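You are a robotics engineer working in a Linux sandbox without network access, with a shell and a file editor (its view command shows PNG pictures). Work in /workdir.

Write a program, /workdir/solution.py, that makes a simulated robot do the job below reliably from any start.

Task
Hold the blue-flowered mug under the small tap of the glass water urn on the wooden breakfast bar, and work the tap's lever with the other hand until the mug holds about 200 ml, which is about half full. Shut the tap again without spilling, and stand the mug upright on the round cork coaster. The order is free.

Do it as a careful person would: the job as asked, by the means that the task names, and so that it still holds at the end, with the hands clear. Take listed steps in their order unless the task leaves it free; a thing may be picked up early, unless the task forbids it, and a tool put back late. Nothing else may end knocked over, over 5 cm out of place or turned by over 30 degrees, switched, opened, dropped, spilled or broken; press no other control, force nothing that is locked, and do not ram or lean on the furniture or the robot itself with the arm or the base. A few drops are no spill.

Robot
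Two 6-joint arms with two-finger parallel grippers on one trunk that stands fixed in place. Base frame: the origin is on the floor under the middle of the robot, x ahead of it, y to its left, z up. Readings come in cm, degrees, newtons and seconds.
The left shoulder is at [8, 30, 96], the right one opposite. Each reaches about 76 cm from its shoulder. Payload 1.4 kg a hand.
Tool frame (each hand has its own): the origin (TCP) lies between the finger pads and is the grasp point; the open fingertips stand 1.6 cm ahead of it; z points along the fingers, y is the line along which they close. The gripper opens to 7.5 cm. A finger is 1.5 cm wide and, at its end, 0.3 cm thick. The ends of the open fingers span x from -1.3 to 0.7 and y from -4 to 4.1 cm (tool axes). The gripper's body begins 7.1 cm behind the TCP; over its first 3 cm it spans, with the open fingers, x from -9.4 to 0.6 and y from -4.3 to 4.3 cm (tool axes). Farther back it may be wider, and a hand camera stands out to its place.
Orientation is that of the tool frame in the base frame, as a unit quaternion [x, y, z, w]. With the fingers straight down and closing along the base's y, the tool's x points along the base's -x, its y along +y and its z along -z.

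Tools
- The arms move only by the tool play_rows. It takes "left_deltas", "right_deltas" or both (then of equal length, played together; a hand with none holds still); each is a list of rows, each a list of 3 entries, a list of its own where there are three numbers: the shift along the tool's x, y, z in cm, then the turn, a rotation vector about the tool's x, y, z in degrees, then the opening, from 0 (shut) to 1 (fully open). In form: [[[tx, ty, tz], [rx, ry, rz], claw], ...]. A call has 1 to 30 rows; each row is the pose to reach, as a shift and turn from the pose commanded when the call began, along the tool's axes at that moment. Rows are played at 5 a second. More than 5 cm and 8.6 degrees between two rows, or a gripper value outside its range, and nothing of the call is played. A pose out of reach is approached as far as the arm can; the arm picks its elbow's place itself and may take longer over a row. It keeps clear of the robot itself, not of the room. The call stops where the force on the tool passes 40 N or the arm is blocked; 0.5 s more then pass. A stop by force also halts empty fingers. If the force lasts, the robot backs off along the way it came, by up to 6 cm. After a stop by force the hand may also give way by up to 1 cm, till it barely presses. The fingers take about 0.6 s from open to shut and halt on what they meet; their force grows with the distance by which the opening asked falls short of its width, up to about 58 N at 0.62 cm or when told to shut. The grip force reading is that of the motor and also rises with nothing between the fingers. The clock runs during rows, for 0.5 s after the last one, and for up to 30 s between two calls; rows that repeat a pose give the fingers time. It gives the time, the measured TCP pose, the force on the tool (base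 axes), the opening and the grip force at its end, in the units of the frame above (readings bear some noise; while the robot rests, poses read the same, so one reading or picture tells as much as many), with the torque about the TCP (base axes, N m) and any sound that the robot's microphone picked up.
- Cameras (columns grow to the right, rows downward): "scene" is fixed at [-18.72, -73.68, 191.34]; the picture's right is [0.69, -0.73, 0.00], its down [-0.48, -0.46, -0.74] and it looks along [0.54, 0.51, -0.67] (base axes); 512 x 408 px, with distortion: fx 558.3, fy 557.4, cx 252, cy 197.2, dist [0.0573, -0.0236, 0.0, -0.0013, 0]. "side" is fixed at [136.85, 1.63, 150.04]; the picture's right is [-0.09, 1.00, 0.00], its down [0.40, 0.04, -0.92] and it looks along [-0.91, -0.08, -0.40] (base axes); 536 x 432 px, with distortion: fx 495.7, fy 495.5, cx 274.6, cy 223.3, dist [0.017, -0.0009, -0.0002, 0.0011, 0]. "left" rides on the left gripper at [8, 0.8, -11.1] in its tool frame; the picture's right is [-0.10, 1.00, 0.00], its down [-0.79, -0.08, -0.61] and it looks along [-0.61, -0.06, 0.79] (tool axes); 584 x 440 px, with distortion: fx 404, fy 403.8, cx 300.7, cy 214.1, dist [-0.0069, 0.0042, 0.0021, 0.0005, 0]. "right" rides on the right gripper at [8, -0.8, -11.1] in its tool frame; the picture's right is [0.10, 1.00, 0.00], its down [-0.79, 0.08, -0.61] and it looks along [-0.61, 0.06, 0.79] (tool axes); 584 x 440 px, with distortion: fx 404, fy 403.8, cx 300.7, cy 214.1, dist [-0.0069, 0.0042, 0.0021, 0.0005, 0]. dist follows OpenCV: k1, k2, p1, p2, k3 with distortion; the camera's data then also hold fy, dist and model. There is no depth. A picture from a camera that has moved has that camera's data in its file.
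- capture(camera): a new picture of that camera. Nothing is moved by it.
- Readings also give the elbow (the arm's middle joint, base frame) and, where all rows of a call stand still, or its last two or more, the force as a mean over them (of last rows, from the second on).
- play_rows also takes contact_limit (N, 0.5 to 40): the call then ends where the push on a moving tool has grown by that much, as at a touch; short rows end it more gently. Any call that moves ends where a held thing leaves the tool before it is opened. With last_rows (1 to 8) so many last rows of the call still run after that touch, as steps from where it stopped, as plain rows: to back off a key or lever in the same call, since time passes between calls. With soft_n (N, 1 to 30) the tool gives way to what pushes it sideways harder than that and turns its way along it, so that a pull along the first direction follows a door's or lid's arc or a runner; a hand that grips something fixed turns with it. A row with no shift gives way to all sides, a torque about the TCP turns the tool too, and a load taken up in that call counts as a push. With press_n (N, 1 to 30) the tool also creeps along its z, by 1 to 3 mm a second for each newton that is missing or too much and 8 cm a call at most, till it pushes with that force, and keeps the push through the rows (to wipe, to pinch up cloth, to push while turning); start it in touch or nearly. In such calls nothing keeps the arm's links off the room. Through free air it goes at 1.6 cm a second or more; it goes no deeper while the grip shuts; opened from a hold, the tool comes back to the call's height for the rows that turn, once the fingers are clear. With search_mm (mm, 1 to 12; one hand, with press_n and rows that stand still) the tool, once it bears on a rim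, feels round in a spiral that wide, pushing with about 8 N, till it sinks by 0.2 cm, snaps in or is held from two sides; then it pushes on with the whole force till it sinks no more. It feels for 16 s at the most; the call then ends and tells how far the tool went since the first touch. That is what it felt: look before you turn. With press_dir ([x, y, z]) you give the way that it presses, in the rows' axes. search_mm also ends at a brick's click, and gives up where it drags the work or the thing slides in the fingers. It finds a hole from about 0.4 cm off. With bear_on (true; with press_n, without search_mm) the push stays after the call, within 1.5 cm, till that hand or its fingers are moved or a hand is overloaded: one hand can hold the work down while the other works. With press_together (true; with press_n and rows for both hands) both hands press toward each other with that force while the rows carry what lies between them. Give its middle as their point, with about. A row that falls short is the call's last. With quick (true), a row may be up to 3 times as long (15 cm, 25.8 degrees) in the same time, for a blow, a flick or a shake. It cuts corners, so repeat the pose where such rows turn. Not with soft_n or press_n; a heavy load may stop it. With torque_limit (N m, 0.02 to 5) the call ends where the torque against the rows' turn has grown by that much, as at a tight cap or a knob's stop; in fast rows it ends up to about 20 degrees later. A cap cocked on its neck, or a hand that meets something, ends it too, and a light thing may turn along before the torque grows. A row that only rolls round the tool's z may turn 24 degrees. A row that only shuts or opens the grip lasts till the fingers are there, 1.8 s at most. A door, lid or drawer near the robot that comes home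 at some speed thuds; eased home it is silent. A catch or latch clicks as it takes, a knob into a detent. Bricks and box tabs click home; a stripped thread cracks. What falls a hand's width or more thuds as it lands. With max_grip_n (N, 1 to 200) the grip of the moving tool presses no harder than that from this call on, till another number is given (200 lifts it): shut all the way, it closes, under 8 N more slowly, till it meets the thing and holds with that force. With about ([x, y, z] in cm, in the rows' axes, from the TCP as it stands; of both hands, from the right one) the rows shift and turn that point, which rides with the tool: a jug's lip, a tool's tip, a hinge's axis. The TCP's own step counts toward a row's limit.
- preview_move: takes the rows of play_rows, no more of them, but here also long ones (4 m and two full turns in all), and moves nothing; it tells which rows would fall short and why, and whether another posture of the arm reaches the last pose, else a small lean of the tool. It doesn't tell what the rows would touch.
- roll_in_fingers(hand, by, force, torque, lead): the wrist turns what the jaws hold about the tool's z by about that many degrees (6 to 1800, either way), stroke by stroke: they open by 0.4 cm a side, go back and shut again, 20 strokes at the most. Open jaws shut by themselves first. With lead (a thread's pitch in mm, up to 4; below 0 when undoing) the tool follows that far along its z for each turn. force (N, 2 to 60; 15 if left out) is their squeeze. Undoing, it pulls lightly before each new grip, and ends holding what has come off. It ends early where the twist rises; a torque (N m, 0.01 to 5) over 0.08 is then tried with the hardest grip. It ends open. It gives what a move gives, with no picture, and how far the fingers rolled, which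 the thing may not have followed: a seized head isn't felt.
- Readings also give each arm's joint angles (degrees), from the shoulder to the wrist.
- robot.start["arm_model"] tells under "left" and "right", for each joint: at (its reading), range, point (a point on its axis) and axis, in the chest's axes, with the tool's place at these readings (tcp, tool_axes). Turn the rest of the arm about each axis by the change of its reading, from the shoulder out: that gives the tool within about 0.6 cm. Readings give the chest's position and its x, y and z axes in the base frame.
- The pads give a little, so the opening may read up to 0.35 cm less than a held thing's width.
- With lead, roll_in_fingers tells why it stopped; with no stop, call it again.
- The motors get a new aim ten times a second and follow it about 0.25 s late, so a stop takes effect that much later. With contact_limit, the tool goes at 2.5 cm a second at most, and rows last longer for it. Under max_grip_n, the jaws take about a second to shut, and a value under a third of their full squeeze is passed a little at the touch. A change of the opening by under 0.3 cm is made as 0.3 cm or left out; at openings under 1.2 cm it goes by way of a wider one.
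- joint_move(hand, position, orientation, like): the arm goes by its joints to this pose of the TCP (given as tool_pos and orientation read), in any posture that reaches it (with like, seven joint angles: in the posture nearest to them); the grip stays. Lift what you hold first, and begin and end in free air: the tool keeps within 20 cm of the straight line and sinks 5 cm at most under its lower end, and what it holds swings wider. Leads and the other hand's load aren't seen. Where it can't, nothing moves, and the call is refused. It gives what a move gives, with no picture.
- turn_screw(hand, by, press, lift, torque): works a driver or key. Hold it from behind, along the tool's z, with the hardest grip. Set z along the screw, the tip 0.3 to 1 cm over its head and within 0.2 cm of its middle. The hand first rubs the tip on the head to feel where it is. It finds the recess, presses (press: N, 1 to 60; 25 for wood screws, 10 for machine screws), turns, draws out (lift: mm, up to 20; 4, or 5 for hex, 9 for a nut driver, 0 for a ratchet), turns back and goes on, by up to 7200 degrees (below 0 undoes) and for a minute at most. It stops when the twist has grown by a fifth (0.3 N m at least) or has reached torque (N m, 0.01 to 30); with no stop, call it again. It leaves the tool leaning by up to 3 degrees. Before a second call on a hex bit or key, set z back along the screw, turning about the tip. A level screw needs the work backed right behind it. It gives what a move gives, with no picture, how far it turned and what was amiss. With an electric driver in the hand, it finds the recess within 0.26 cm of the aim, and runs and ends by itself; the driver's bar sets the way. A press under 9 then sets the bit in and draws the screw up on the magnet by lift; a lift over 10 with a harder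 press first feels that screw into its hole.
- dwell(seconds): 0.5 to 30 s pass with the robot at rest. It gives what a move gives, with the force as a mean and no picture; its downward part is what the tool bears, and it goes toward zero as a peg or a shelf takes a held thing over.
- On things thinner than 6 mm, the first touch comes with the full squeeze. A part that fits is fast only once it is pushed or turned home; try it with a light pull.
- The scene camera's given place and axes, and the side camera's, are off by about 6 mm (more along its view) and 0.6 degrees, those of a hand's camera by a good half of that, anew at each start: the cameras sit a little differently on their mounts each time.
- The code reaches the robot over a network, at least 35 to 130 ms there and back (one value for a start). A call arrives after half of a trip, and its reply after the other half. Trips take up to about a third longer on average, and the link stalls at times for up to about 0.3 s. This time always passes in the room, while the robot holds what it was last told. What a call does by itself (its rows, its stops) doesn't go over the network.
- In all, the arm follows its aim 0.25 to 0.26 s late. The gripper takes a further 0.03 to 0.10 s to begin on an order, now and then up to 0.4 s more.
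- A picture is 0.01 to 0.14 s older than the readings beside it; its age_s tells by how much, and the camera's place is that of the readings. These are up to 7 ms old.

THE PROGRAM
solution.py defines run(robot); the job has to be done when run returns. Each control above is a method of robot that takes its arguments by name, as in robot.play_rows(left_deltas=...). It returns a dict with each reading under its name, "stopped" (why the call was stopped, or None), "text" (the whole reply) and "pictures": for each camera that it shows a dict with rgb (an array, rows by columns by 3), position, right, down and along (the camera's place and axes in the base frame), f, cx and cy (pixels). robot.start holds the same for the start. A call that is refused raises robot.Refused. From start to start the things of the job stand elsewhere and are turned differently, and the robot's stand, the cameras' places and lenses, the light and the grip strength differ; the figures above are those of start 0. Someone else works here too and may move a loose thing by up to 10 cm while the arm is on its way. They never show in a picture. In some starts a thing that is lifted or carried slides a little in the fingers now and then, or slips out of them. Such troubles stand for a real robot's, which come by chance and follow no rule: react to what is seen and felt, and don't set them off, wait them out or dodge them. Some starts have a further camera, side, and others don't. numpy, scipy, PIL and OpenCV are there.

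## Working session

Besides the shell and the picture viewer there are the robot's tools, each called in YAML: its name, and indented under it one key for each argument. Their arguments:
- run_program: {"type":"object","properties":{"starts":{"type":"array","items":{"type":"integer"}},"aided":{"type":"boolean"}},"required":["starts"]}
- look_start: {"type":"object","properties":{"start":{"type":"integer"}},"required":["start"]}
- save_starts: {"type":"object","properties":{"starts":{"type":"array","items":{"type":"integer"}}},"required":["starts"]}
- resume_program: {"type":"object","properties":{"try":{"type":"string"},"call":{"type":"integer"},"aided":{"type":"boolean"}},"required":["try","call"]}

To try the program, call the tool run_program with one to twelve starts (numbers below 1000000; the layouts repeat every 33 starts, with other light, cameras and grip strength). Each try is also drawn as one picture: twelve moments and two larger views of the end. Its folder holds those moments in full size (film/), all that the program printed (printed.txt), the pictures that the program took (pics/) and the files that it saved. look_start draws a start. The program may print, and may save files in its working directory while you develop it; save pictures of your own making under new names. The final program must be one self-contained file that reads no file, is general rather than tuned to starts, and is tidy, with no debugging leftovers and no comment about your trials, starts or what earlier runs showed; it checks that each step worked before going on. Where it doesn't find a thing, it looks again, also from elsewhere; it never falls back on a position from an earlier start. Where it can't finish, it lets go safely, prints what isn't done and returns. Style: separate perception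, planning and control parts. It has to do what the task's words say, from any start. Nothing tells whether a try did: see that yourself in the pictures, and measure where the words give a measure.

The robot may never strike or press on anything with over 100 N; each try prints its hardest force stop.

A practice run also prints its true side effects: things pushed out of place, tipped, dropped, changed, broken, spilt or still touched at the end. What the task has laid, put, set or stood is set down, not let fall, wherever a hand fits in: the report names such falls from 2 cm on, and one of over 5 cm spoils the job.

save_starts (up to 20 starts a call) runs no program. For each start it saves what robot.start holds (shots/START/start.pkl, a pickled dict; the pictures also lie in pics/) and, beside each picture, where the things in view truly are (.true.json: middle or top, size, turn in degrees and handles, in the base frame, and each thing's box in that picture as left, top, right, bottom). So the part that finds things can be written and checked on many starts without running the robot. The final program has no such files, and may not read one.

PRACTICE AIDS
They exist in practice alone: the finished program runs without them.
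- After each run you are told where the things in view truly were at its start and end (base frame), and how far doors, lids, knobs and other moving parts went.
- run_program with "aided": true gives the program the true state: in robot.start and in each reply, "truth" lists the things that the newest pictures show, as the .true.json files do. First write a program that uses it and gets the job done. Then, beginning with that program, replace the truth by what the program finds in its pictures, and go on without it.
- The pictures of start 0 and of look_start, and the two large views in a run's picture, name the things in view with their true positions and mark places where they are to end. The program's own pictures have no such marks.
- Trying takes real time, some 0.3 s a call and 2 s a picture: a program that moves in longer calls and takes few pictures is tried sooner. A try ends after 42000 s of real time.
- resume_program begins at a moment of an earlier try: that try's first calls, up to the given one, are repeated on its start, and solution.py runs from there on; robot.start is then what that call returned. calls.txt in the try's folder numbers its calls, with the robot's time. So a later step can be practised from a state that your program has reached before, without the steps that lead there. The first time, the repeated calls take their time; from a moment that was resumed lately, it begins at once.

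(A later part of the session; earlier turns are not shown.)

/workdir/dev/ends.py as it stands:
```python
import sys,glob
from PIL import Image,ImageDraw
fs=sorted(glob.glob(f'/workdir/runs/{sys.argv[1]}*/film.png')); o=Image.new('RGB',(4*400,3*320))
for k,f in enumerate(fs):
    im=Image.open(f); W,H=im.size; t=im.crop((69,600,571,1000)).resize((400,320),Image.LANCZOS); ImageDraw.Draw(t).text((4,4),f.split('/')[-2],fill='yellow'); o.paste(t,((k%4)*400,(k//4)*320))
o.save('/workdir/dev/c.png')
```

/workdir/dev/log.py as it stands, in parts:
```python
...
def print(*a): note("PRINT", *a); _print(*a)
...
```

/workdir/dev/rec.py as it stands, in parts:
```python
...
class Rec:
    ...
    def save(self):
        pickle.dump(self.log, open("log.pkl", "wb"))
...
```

```bash
cd /workdir && md5sum solution.py dev/solution_056.py && wc -l solution.py && python3 dev/ends.py 057 && ls -la dev/c.png && ls runs/057
```

```text
4781d8edb2a027d777f08b01c05bf3fc  solution.py
4781d8edb2a027d777f08b01c05bf3fc  dev/solution_056.py
1881 solution.py
-rw-r--r-- 1 agent agent 2300980 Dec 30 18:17 dev/c.pngls: cannot access 'runs/057': No such file or directory
```

View /workdir/dev/c.png

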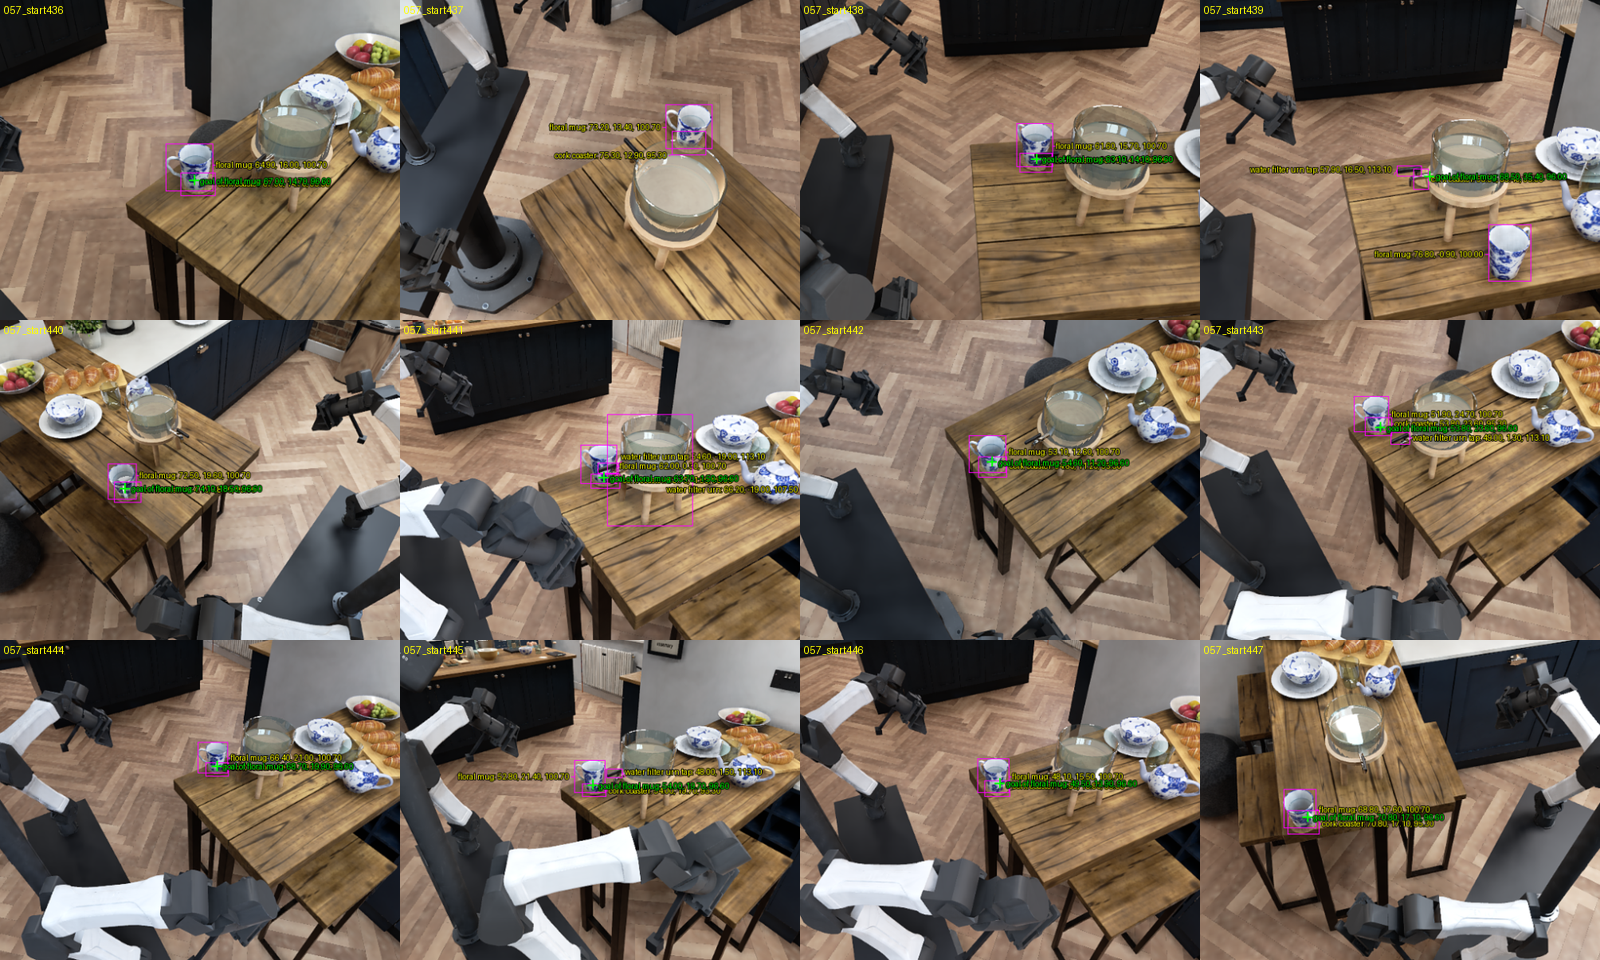

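run_program:
  starts: [448,449,450,451,452,453,454,455,456,457,458,459]
  aided: false

```text
start 448: the program ran to its end; ended at 336 s after 205 calls; force stops 0; side effects: none; picture: runs/058_start448/film.png
truly, at the start (base frame, cm): floral mug middle [38.5, -19.4, 100.0], turned -38.0 degrees; cork coaster middle [68.7, 12.0, 95.3], turned -94.0 degrees; kitchen-side bar stool middle [53.7, -46.7, 34.5], turned 135.0 degrees; water filter urn middle [60.6, -16.5, 107.5], turned -135.0 degrees
truly, at the end (base frame, cm): floral mug middle [66.6, 12.4, 100.7], turned 178.0 degrees; cork coaster middle [68.7, 12.0, 95.3], turned -94.0 degrees; water filter urn middle [60.6, -16.5, 107.5], turned -135.0 degrees; water filter urn tap middle [52.4, -8.2, 113.1], turned to -0.0 degrees (shut 0.0, open 80.0)
truly, parts that move: water filter urn tap turns from 0 (shut) to 80 (open) degrees: 0 at the start, 0 to 20.3 on the way, -0 at the end
Could not fill the mug this time, as the mug is not where it was.
Could not stand it on the coaster this time, as a move ended early (stopped in row 2 (left hand): the held thing left the tool; the commanded pose is now the measured one).
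The mug stands on the coaster with about 203 ml of water.

start 449: the program ran to its end; ended at 338 s after 200 calls; force stops 0; side effects: none; picture: runs/058_start449/film.png
truly, at the start (base frame, cm): floral mug middle [59.0, -23.0, 100.0], turned -149.0 degrees; cork coaster middle [52.6, 14.6, 95.3], turned -23.0 degrees; water filter urn tap middle [51.7, -4.0, 113.1], turned to 0.0 degrees (shut 0.0, open 80.0)
truly, at the end (base frame, cm): floral mug middle [51.3, 16.7, 100.7], turned 114.0 degrees; cork coaster middle [52.6, 14.6, 95.3], turned -23.0 degrees; water filter urn tap middle [51.7, -4.0, 113.1], turned to -0.0 degrees (shut 0.0, open 80.0)
truly, parts that move: water filter urn tap turns from 0 (shut) to 80 (open) degrees: 0 at the start, 0 to 34.8 on the way, -0 at the end
Could not fill the mug this time, as the mug is not where it was.
Could not fill the mug this time, as a move ended early (stopped in row 8 (right hand): the held thing left the tool; the commanded pose is now the measured one).
The mug stands on the coaster with about 205 ml of water.

start 450: the program ran to its end; ended at 328 s after 204 calls; force stops 0; side effects: none; picture: runs/058_start450/film.png
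truly, at the start (base frame, cm): floral mug middle [57.0, -28.6, 100.0], turned -21.0 degrees; cork coaster middle [71.8, 9.3, 95.3], turned -43.0 degrees
truly, at the end (base frame, cm): floral mug middle [69.9, 9.8, 100.7], turned 160.0 degrees; cork coaster middle [71.8, 9.3, 95.3], turned -43.0 degrees
truly, parts that move: water filter urn tap turns from 0 (shut) to 80 (open) degrees: 0 at the start, 0 to 20.5 on the way, -0 at the end
The mug stands on the coaster with about 201 ml of water.

start 451: the program ran to its end; ended at 279 s after 145 calls; force stops 0; side effects: none; picture: runs/058_start451/film.png
truly, at the start (base frame, cm): floral mug middle [59.9, -14.3, 100.0], turned 167.0 degrees; cork coaster middle [53.3, 23.7, 95.3], turned 8.0 degrees; water filter urn tap middle [54.6, 6.0, 113.1], turned to 0.0 degrees (shut 0.0, open 80.0)
truly, at the end (base frame, cm): floral mug middle [53.3, 25.8, 100.8], turned 113.0 degrees; cork coaster middle [53.3, 23.8, 95.3], turned 8.0 degrees; water filter urn tap middle [54.6, 6.4, 113.1], turned to -0.0 degrees (shut 0.0, open 80.0)
truly, parts that move: water filter urn tap turns from 0 (shut) to 80 (open) degrees: 0 at the start, 0 to 33.9 on the way, -0 at the end
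Could not fill the mug this time, as the mug is not where it was.
Could not stand it on the coaster this time, as the mug has slid too far in the fingers.
Could not stand it on the coaster this time, as the mug has slid too far in the fingers.
The mug stands on the coaster with about 208 ml of water.

start 452: the program ran to its end; ended at 355 s after 225 calls; force stops 0; side effects: none; picture: runs/058_start452/film.png
truly, at the start (base frame, cm): floral mug middle [65.6, -29.1, 100.0], turned -77.0 degrees; cork coaster middle [54.4, 11.7, 95.3], turned -90.0 degrees; water filter urn tap middle [52.4, -9.0, 113.1], turned to 0.0 degrees (shut 0.0, open 80.0)
truly, at the end (base frame, cm): floral mug middle [53.8, 13.2, 100.7], turned 108.0 degrees; cork coaster middle [54.4, 11.7, 95.3], turned -90.0 degrees; water filter urn tap middle [52.4, -8.8, 113.1], turned to -0.0 degrees (shut 0.0, open 80.0)
truly, parts that move: water filter urn tap turns from 0 (shut) to 80 (open) degrees: 0 at the start, 0 to 34.9 on the way, -0 at the end
Could not fill the mug this time, as a move ended early (stopped in row 12 (right hand): the held thing left the tool; the commanded pose is now the measured one).
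Could not fill the mug this time, as a move ended early (stopped in row 11 (left hand): the held thing left the tool; the commanded pose is now the measured one).
The mug stands on the coaster with about 199 ml of water.

start 453: the program ran to its end; ended at 263 s after 154 calls; force stops 0; side effects: none; picture: runs/058_start453/film.png
truly, at the start (base frame, cm): floral mug middle [62.0, -21.4, 100.0], turned 166.0 degrees; cork coaster middle [71.8, 22.4, 95.3], turned -94.0 degrees; water filter urn tap middle [60.9, 1.0, 113.1], turned to 0.0 degrees (shut 0.0, open 80.0)
truly, at the end (base frame, cm): floral mug middle [69.7, 23.3, 100.7], turned 156.0 degrees; cork coaster middle [71.8, 22.4, 95.3], turned -94.0 degrees
truly, parts that move: water filter urn tap turns from 0 (shut) to 80 (open) degrees: 0 at the start, 0 to 34.6 on the way, -0 at the end
Could not fill the mug this time, as the mug is not where it was.
The mug stands on the coaster with about 199 ml of water.

start 454: the program ran to its end; ended at 266 s after 165 calls; force stops 0; side effects: none; picture: runs/058_start454/film.png
truly, at the start (base frame, cm): floral mug middle [58.2, -19.1, 100.0], turned -26.0 degrees; cork coaster middle [53.2, 18.9, 95.3], turned 45.0 degrees; water filter urn tap middle [48.0, 1.0, 113.1], turned to 0.0 degrees (shut 0.0, open 80.0)
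truly, at the end (base frame, cm): floral mug middle [51.6, 20.4, 100.7], turned 120.0 degrees; cork coaster middle [53.2, 18.9, 95.3], turned 45.0 degrees; water filter urn tap middle [48.0, 1.4, 113.1], turned to -0.0 degrees (shut 0.0, open 80.0)
truly, parts that move: water filter urn tap turns from 0 (shut) to 80 (open) degrees: 0 at the start, 0 to 34.7 on the way, -0 at the end
The mug stands on the coaster with about 205 ml of water.

start 455: the program ran to its end; ended at 398 s after 238 calls; force stops 0; side effects: none; picture: runs/058_start455/film.png
truly, at the start (base frame, cm): floral mug middle [55.7, -29.0, 100.0], turned 10.0 degrees; cork coaster middle [64.4, 14.9, 95.3], turned 100.0 degrees; water filter urn tap middle [57.9, -1.9, 113.1], turned to 0.0 degrees (shut 0.0, open 80.0)
truly, at the end (base frame, cm): floral mug middle [62.9, 16.2, 100.7], turned 131.0 degrees; cork coaster middle [64.4, 14.9, 95.3], turned 100.0 degrees
truly, parts that move: water filter urn tap turns from 0 (shut) to 80 (open) degrees: 0 at the start, 0 to 34.9 on the way, -0 at the end
Could not fill the mug this time, as a move ended early (stopped in row 9 (right hand): the held thing left the tool; the commanded pose is now the measured one).
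Could not fill the mug this time, as a move ended early (stopped in row 15 (left hand): the held thing left the tool; the commanded pose is now the measured one).
Could not fill the mug this time, as a move ended early (stopped in row 2 (left hand): the held thing left the tool; the commanded pose is now the measured one).
Could not stand it on the coaster this time, as a move ended early (stopped in row 10 (left hand): the held thing left the tool; the commanded pose is now the measured one).
The mug stands on the coaster with about 195 ml of water.

start 456: the program ran to its end; ended at 268 s after 169 calls; force stops 0; side effects: none; picture: runs/058_start456/film.png
truly, at the start (base frame, cm): floral mug middle [51.3, -31.1, 100.0], turned 118.0 degrees; cork coaster middle [71.3, 7.9, 95.3], turned -167.0 degrees
truly, at the end (base frame, cm): floral mug middle [69.2, 8.5, 100.7], turned 164.0 degrees; cork coaster middle [71.3, 7.9, 95.3], turned -167.0 degrees; water filter urn tap middle [56.6, -5.8, 113.1], turned to -0.0 degrees (shut 0.0, open 80.0); water filter urn middle [64.9, -14.0, 107.5], turned -135.0 degrees
truly, parts that move: water filter urn tap turns from 0 (shut) to 80 (open) degrees: 0 at the start, 0 to 21 on the way, -0 at the end
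The mug stands on the coaster with about 208 ml of water.

start 457: the program ran to its end; ended at 253 s after 155 calls; force stops 0; side effects: none; picture: runs/058_start457/film.png
truly, at the start (base frame, cm): floral mug middle [63.4, -20.2, 100.0], turned 174.0 degrees; cork coaster middle [57.4, 17.0, 95.3], turned 79.0 degrees; water filter urn tap middle [51.6, -4.0, 113.1], turned to 0.0 degrees (shut 0.0, open 80.0)
truly, at the end (base frame, cm): floral mug middle [56.2, 18.4, 100.7], turned 125.0 degrees; cork coaster middle [57.4, 17.0, 95.3], turned 79.0 degrees; water filter urn tap middle [51.6, -3.9, 113.1], turned to -0.0 degrees (shut 0.0, open 80.0)
truly, parts that move: water filter urn tap turns from 0 (shut) to 80 (open) degrees: 0 at the start, 0 to 35 on the way, -0 at the end
Could not fill the mug this time, as the mug is not where it was.
The mug stands on the coaster with about 199 ml of water.

start 458: the program ran to its end; ended at 267 s after 168 calls; force stops 0; side effects: none; picture: runs/058_start458/film.png
truly, at the start (base frame, cm): floral mug middle [62.1, -29.4, 100.0], turned -107.0 degrees; cork coaster middle [70.8, 9.9, 95.3], turned -145.0 degrees; water filter urn tap middle [57.2, -9.0, 113.1], turned to 0.0 degrees (shut 0.0, open 80.0); water filter urn middle [68.8, -9.0, 107.5], turned -90.0 degrees
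truly, at the end (base frame, cm): floral mug middle [69.1, 11.1, 100.7], turned 135.0 degrees; cork coaster middle [70.8, 9.9, 95.3], turned -145.0 degrees; water filter urn tap middle [57.2, -8.7, 113.1], turned to -0.0 degrees (shut 0.0, open 80.0)
truly, parts that move: water filter urn tap turns from 0 (shut) to 80 (open) degrees: 0 at the start, 0 to 34.4 on the way, -0 at the end
The mug stands on the coaster with about 199 ml of water.

start 459: the program ran to its end; ended at 222 s after 141 calls; force stops 0; side effects: none; picture: runs/058_start459/film.png
truly, at the start (base frame, cm): floral mug middle [52.3, -28.9, 100.0], turned 180.0 degrees; cork coaster middle [58.4, 12.7, 95.3], turned -114.0 degrees; water filter urn tap middle [57.9, -7.5, 113.1], turned to 0.0 degrees (shut 0.0, open 80.0)
truly, at the end (base frame, cm): floral mug middle [56.8, 14.2, 100.7], turned 123.0 degrees; cork coaster middle [58.4, 12.7, 95.3], turned -114.0 degrees; water filter urn tap middle [57.9, -7.1, 113.1], turned to -0.0 degrees (shut 0.0, open 80.0)
truly, parts that move: water filter urn tap turns from 0 (shut) to 80 (open) degrees: 0 at the start, 0 to 34.8 on the way, -0 at the end
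The mug stands on the coaster with about 210 ml of water.
```

```bash
cd /workdir && md5sum solution.py dev/solution_056.py && python3 dev/ends.py 058 && ls runs | grep ^058 && ls runs/058_start455 && python3 - <<'E'
import math
d={448:((66.6,12.4),178,(68.7,12.0)),449:((51.3,16.7),114,(52.6,14.6)),450:((69.9,9.8),160,(71.8,9.3)),451:((53.3,25.8),113,(53.3,23.8)),
452:((53.8,13.2),108,(54.4,11.7)),453:((69.7,23.3),156,(71.8,22.4)),454:((51.6,20.4),120,(53.2,18.9)),455:((62.9,16.2),131,(64.4,14.9)),
456:((69.2,8.5),164,(71.3,7.9)),457:((56.2,18.4),125,(57.4,17.0)),458:((69.1,11.1),135,(70.8,9.9)),459:((56.8,14.2),123,(58.4,12.7))}
for s,(m,a,c) in d.items():
    x=m[0]-2*math.cos(math.radians(a)); y=m[1]-2*math.sin(math.radians(a))
    print(s, round(math.hypot(x-c[0],y-c[1]),2))
E
```

```text
4781d8edb2a027d777f08b01c05bf3fc  solution.py
4781d8edb2a027d777f08b01c05bf3fc  dev/solution_056.py
058_start448
058_start449
058_start450
058_start451
058_start452
058_start453
058_start454
058_start455
058_start456
058_start457
058_start458
058_start459
calls.txt
film
film.png
pics
printed.txt
solution.py
448 0.35
449 0.56
450 0.19
451 0.8
452 0.4
453 0.29
454 0.64
455 0.28
456 0.18
457 0.24
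458 0.36
459 0.54
```

View /workdir/dev/c.png

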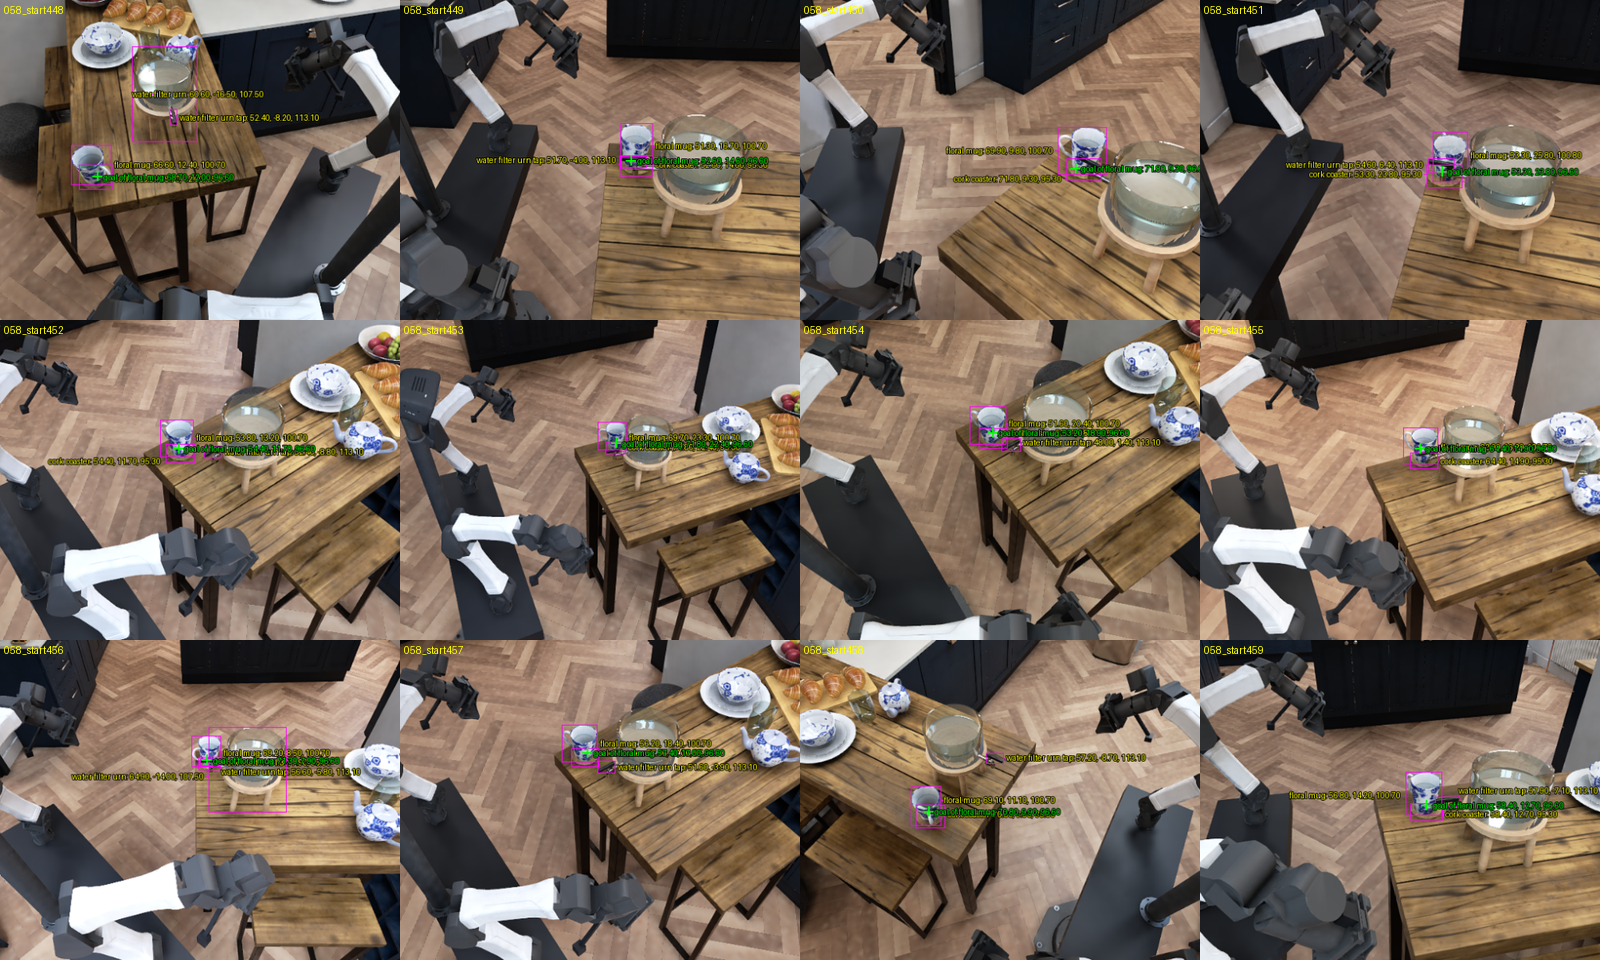

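```bash
cd /workdir && ls runs/058_start451/film runs/058_start451/pics | tail -40; tail -8 runs/058_start451/calls.txt | cut -c1-260; cat runs/058_start451/printed.txt; cmp runs/058_start451/solution.py solution.py && echo same
```

```text
118_left.json
118_left.png
127_left.json
127_left.png
130_right.json
130_right.png
133_scene.json
133_scene.png
134_side.json
134_side.png
136_left.json
136_left.png
137_scene.json
137_scene.png
138_side.json
138_side.png
140_left.json
140_left.png
143_left.json
143_left.png
147_left.json
147_left.png
149_left.json
149_left.png
151_left.json
151_left.png
153_left.json
153_left.png
154_left.json
154_left.png
162_left.json
162_left.png
166_right.json
166_right.png
168_scene.json
168_scene.png
169_side.json
169_side.png
171_left.json
171_left.png
138 266.0 s play_rows
139 266.1 s capture
140 270.9 s play_rows
141 271.0 s capture
142 271.2 s capture
143 275.0 s play_rows
144 275.2 s capture
145 278.8 s play_rows
Could not fill the mug this time, as the mug is not where it was.
Could not stand it on the coaster this time, as the mug has slid too far in the fingers.
Could not stand it on the coaster this time, as the mug has slid too far in the fingers.
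The mug stands on the coaster with about 208 ml of water.
same
```

View /workdir/runs/058_start451/film.png

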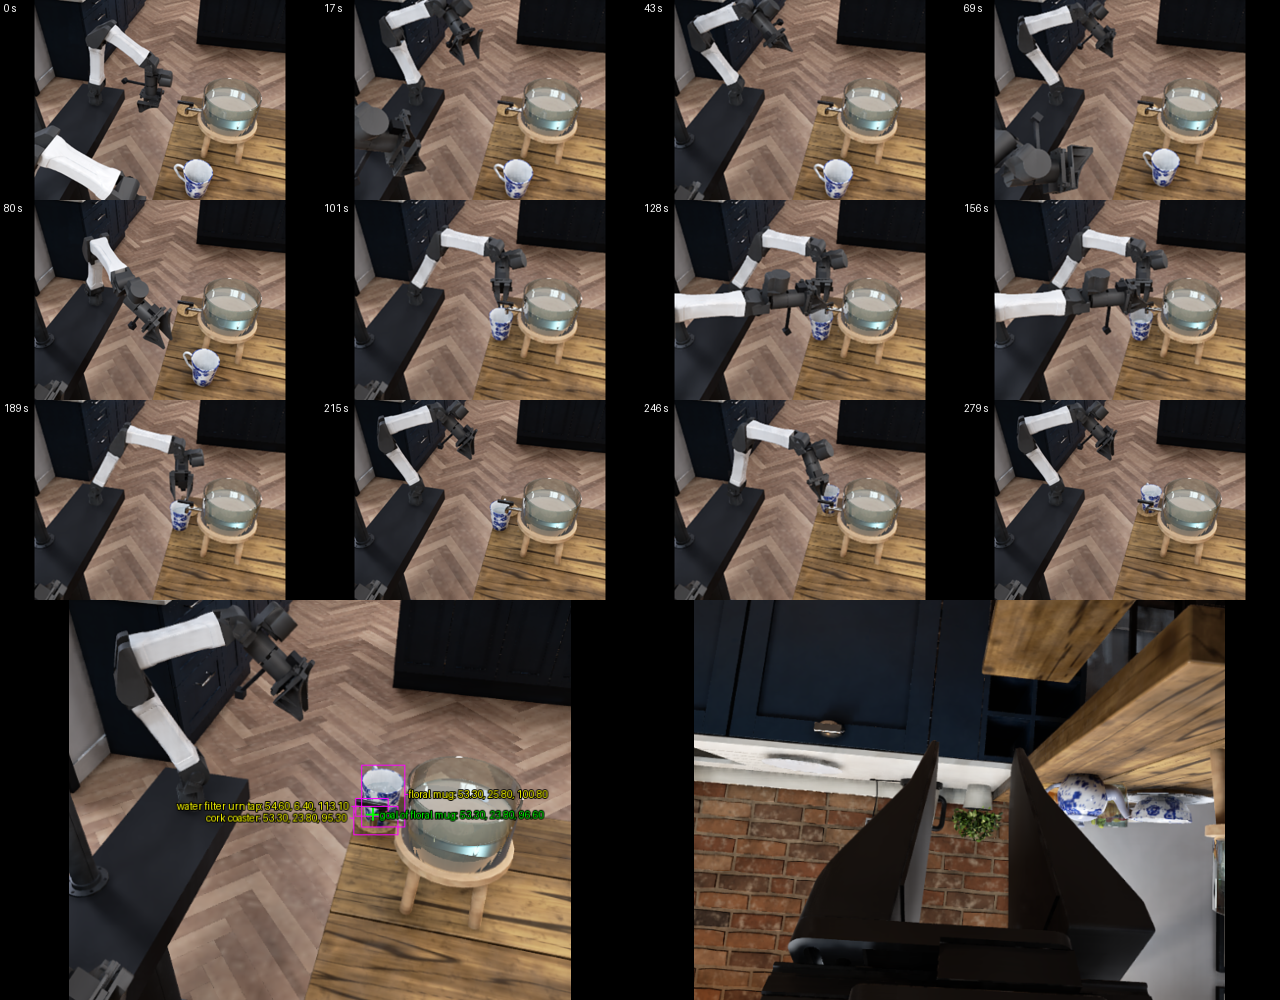

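```bash
cd /workdir && python3 - <<'E'
from PIL import Image
p='runs/058_start451/pics/'
a=Image.open(p+'171_left.png').convert('RGB'); b=Image.open(p+'169_side.png').convert('RGB')
m=Image.new('RGB',(a.width+b.width,max(a.height,b.height))); m.paste(a,(0,0)); m.paste(b,(a.width,0))
m.resize((m.width*3//2,m.height*3//2),Image.LANCZOS).save('dev/c451.png')
E
md5sum solution.py dev/solution_056.py; python3 -m py_compile solution.py && echo compiles
grep -nE "open\(|pickle|np\.load|imread|imwrite|truth|note\(" solution.py | head
for r in 056 057 058; do for d in runs/${r}_start*; do n=$(grep -cE "left the tool|slid|slip" $d/printed.txt); [ $n -gt 0 ] && echo "$d $n"; done; done
```

```text
4781d8edb2a027d777f08b01c05bf3fc  solution.py
4781d8edb2a027d777f08b01c05bf3fc  dev/solution_056.py
compiles
runs/056_start425 3
runs/056_start428 3
runs/056_start429 1
runs/056_start431 2
runs/056_start432 3
runs/056_start433 1
runs/056_start434 1
runs/057_start437 1
runs/058_start448 1
runs/058_start449 1
runs/058_start451 2
runs/058_start452 2
runs/058_start455 4
```

View /workdir/dev/c451.png

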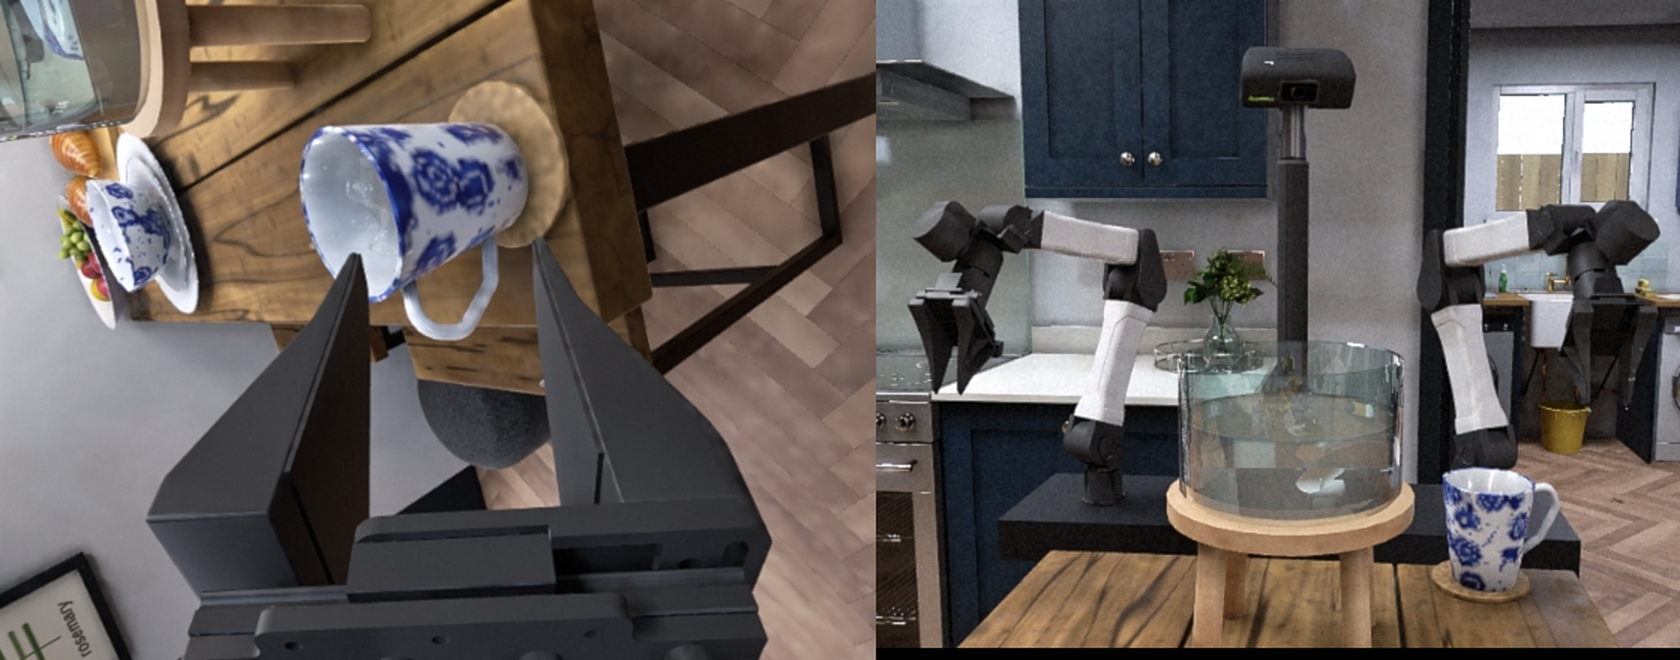

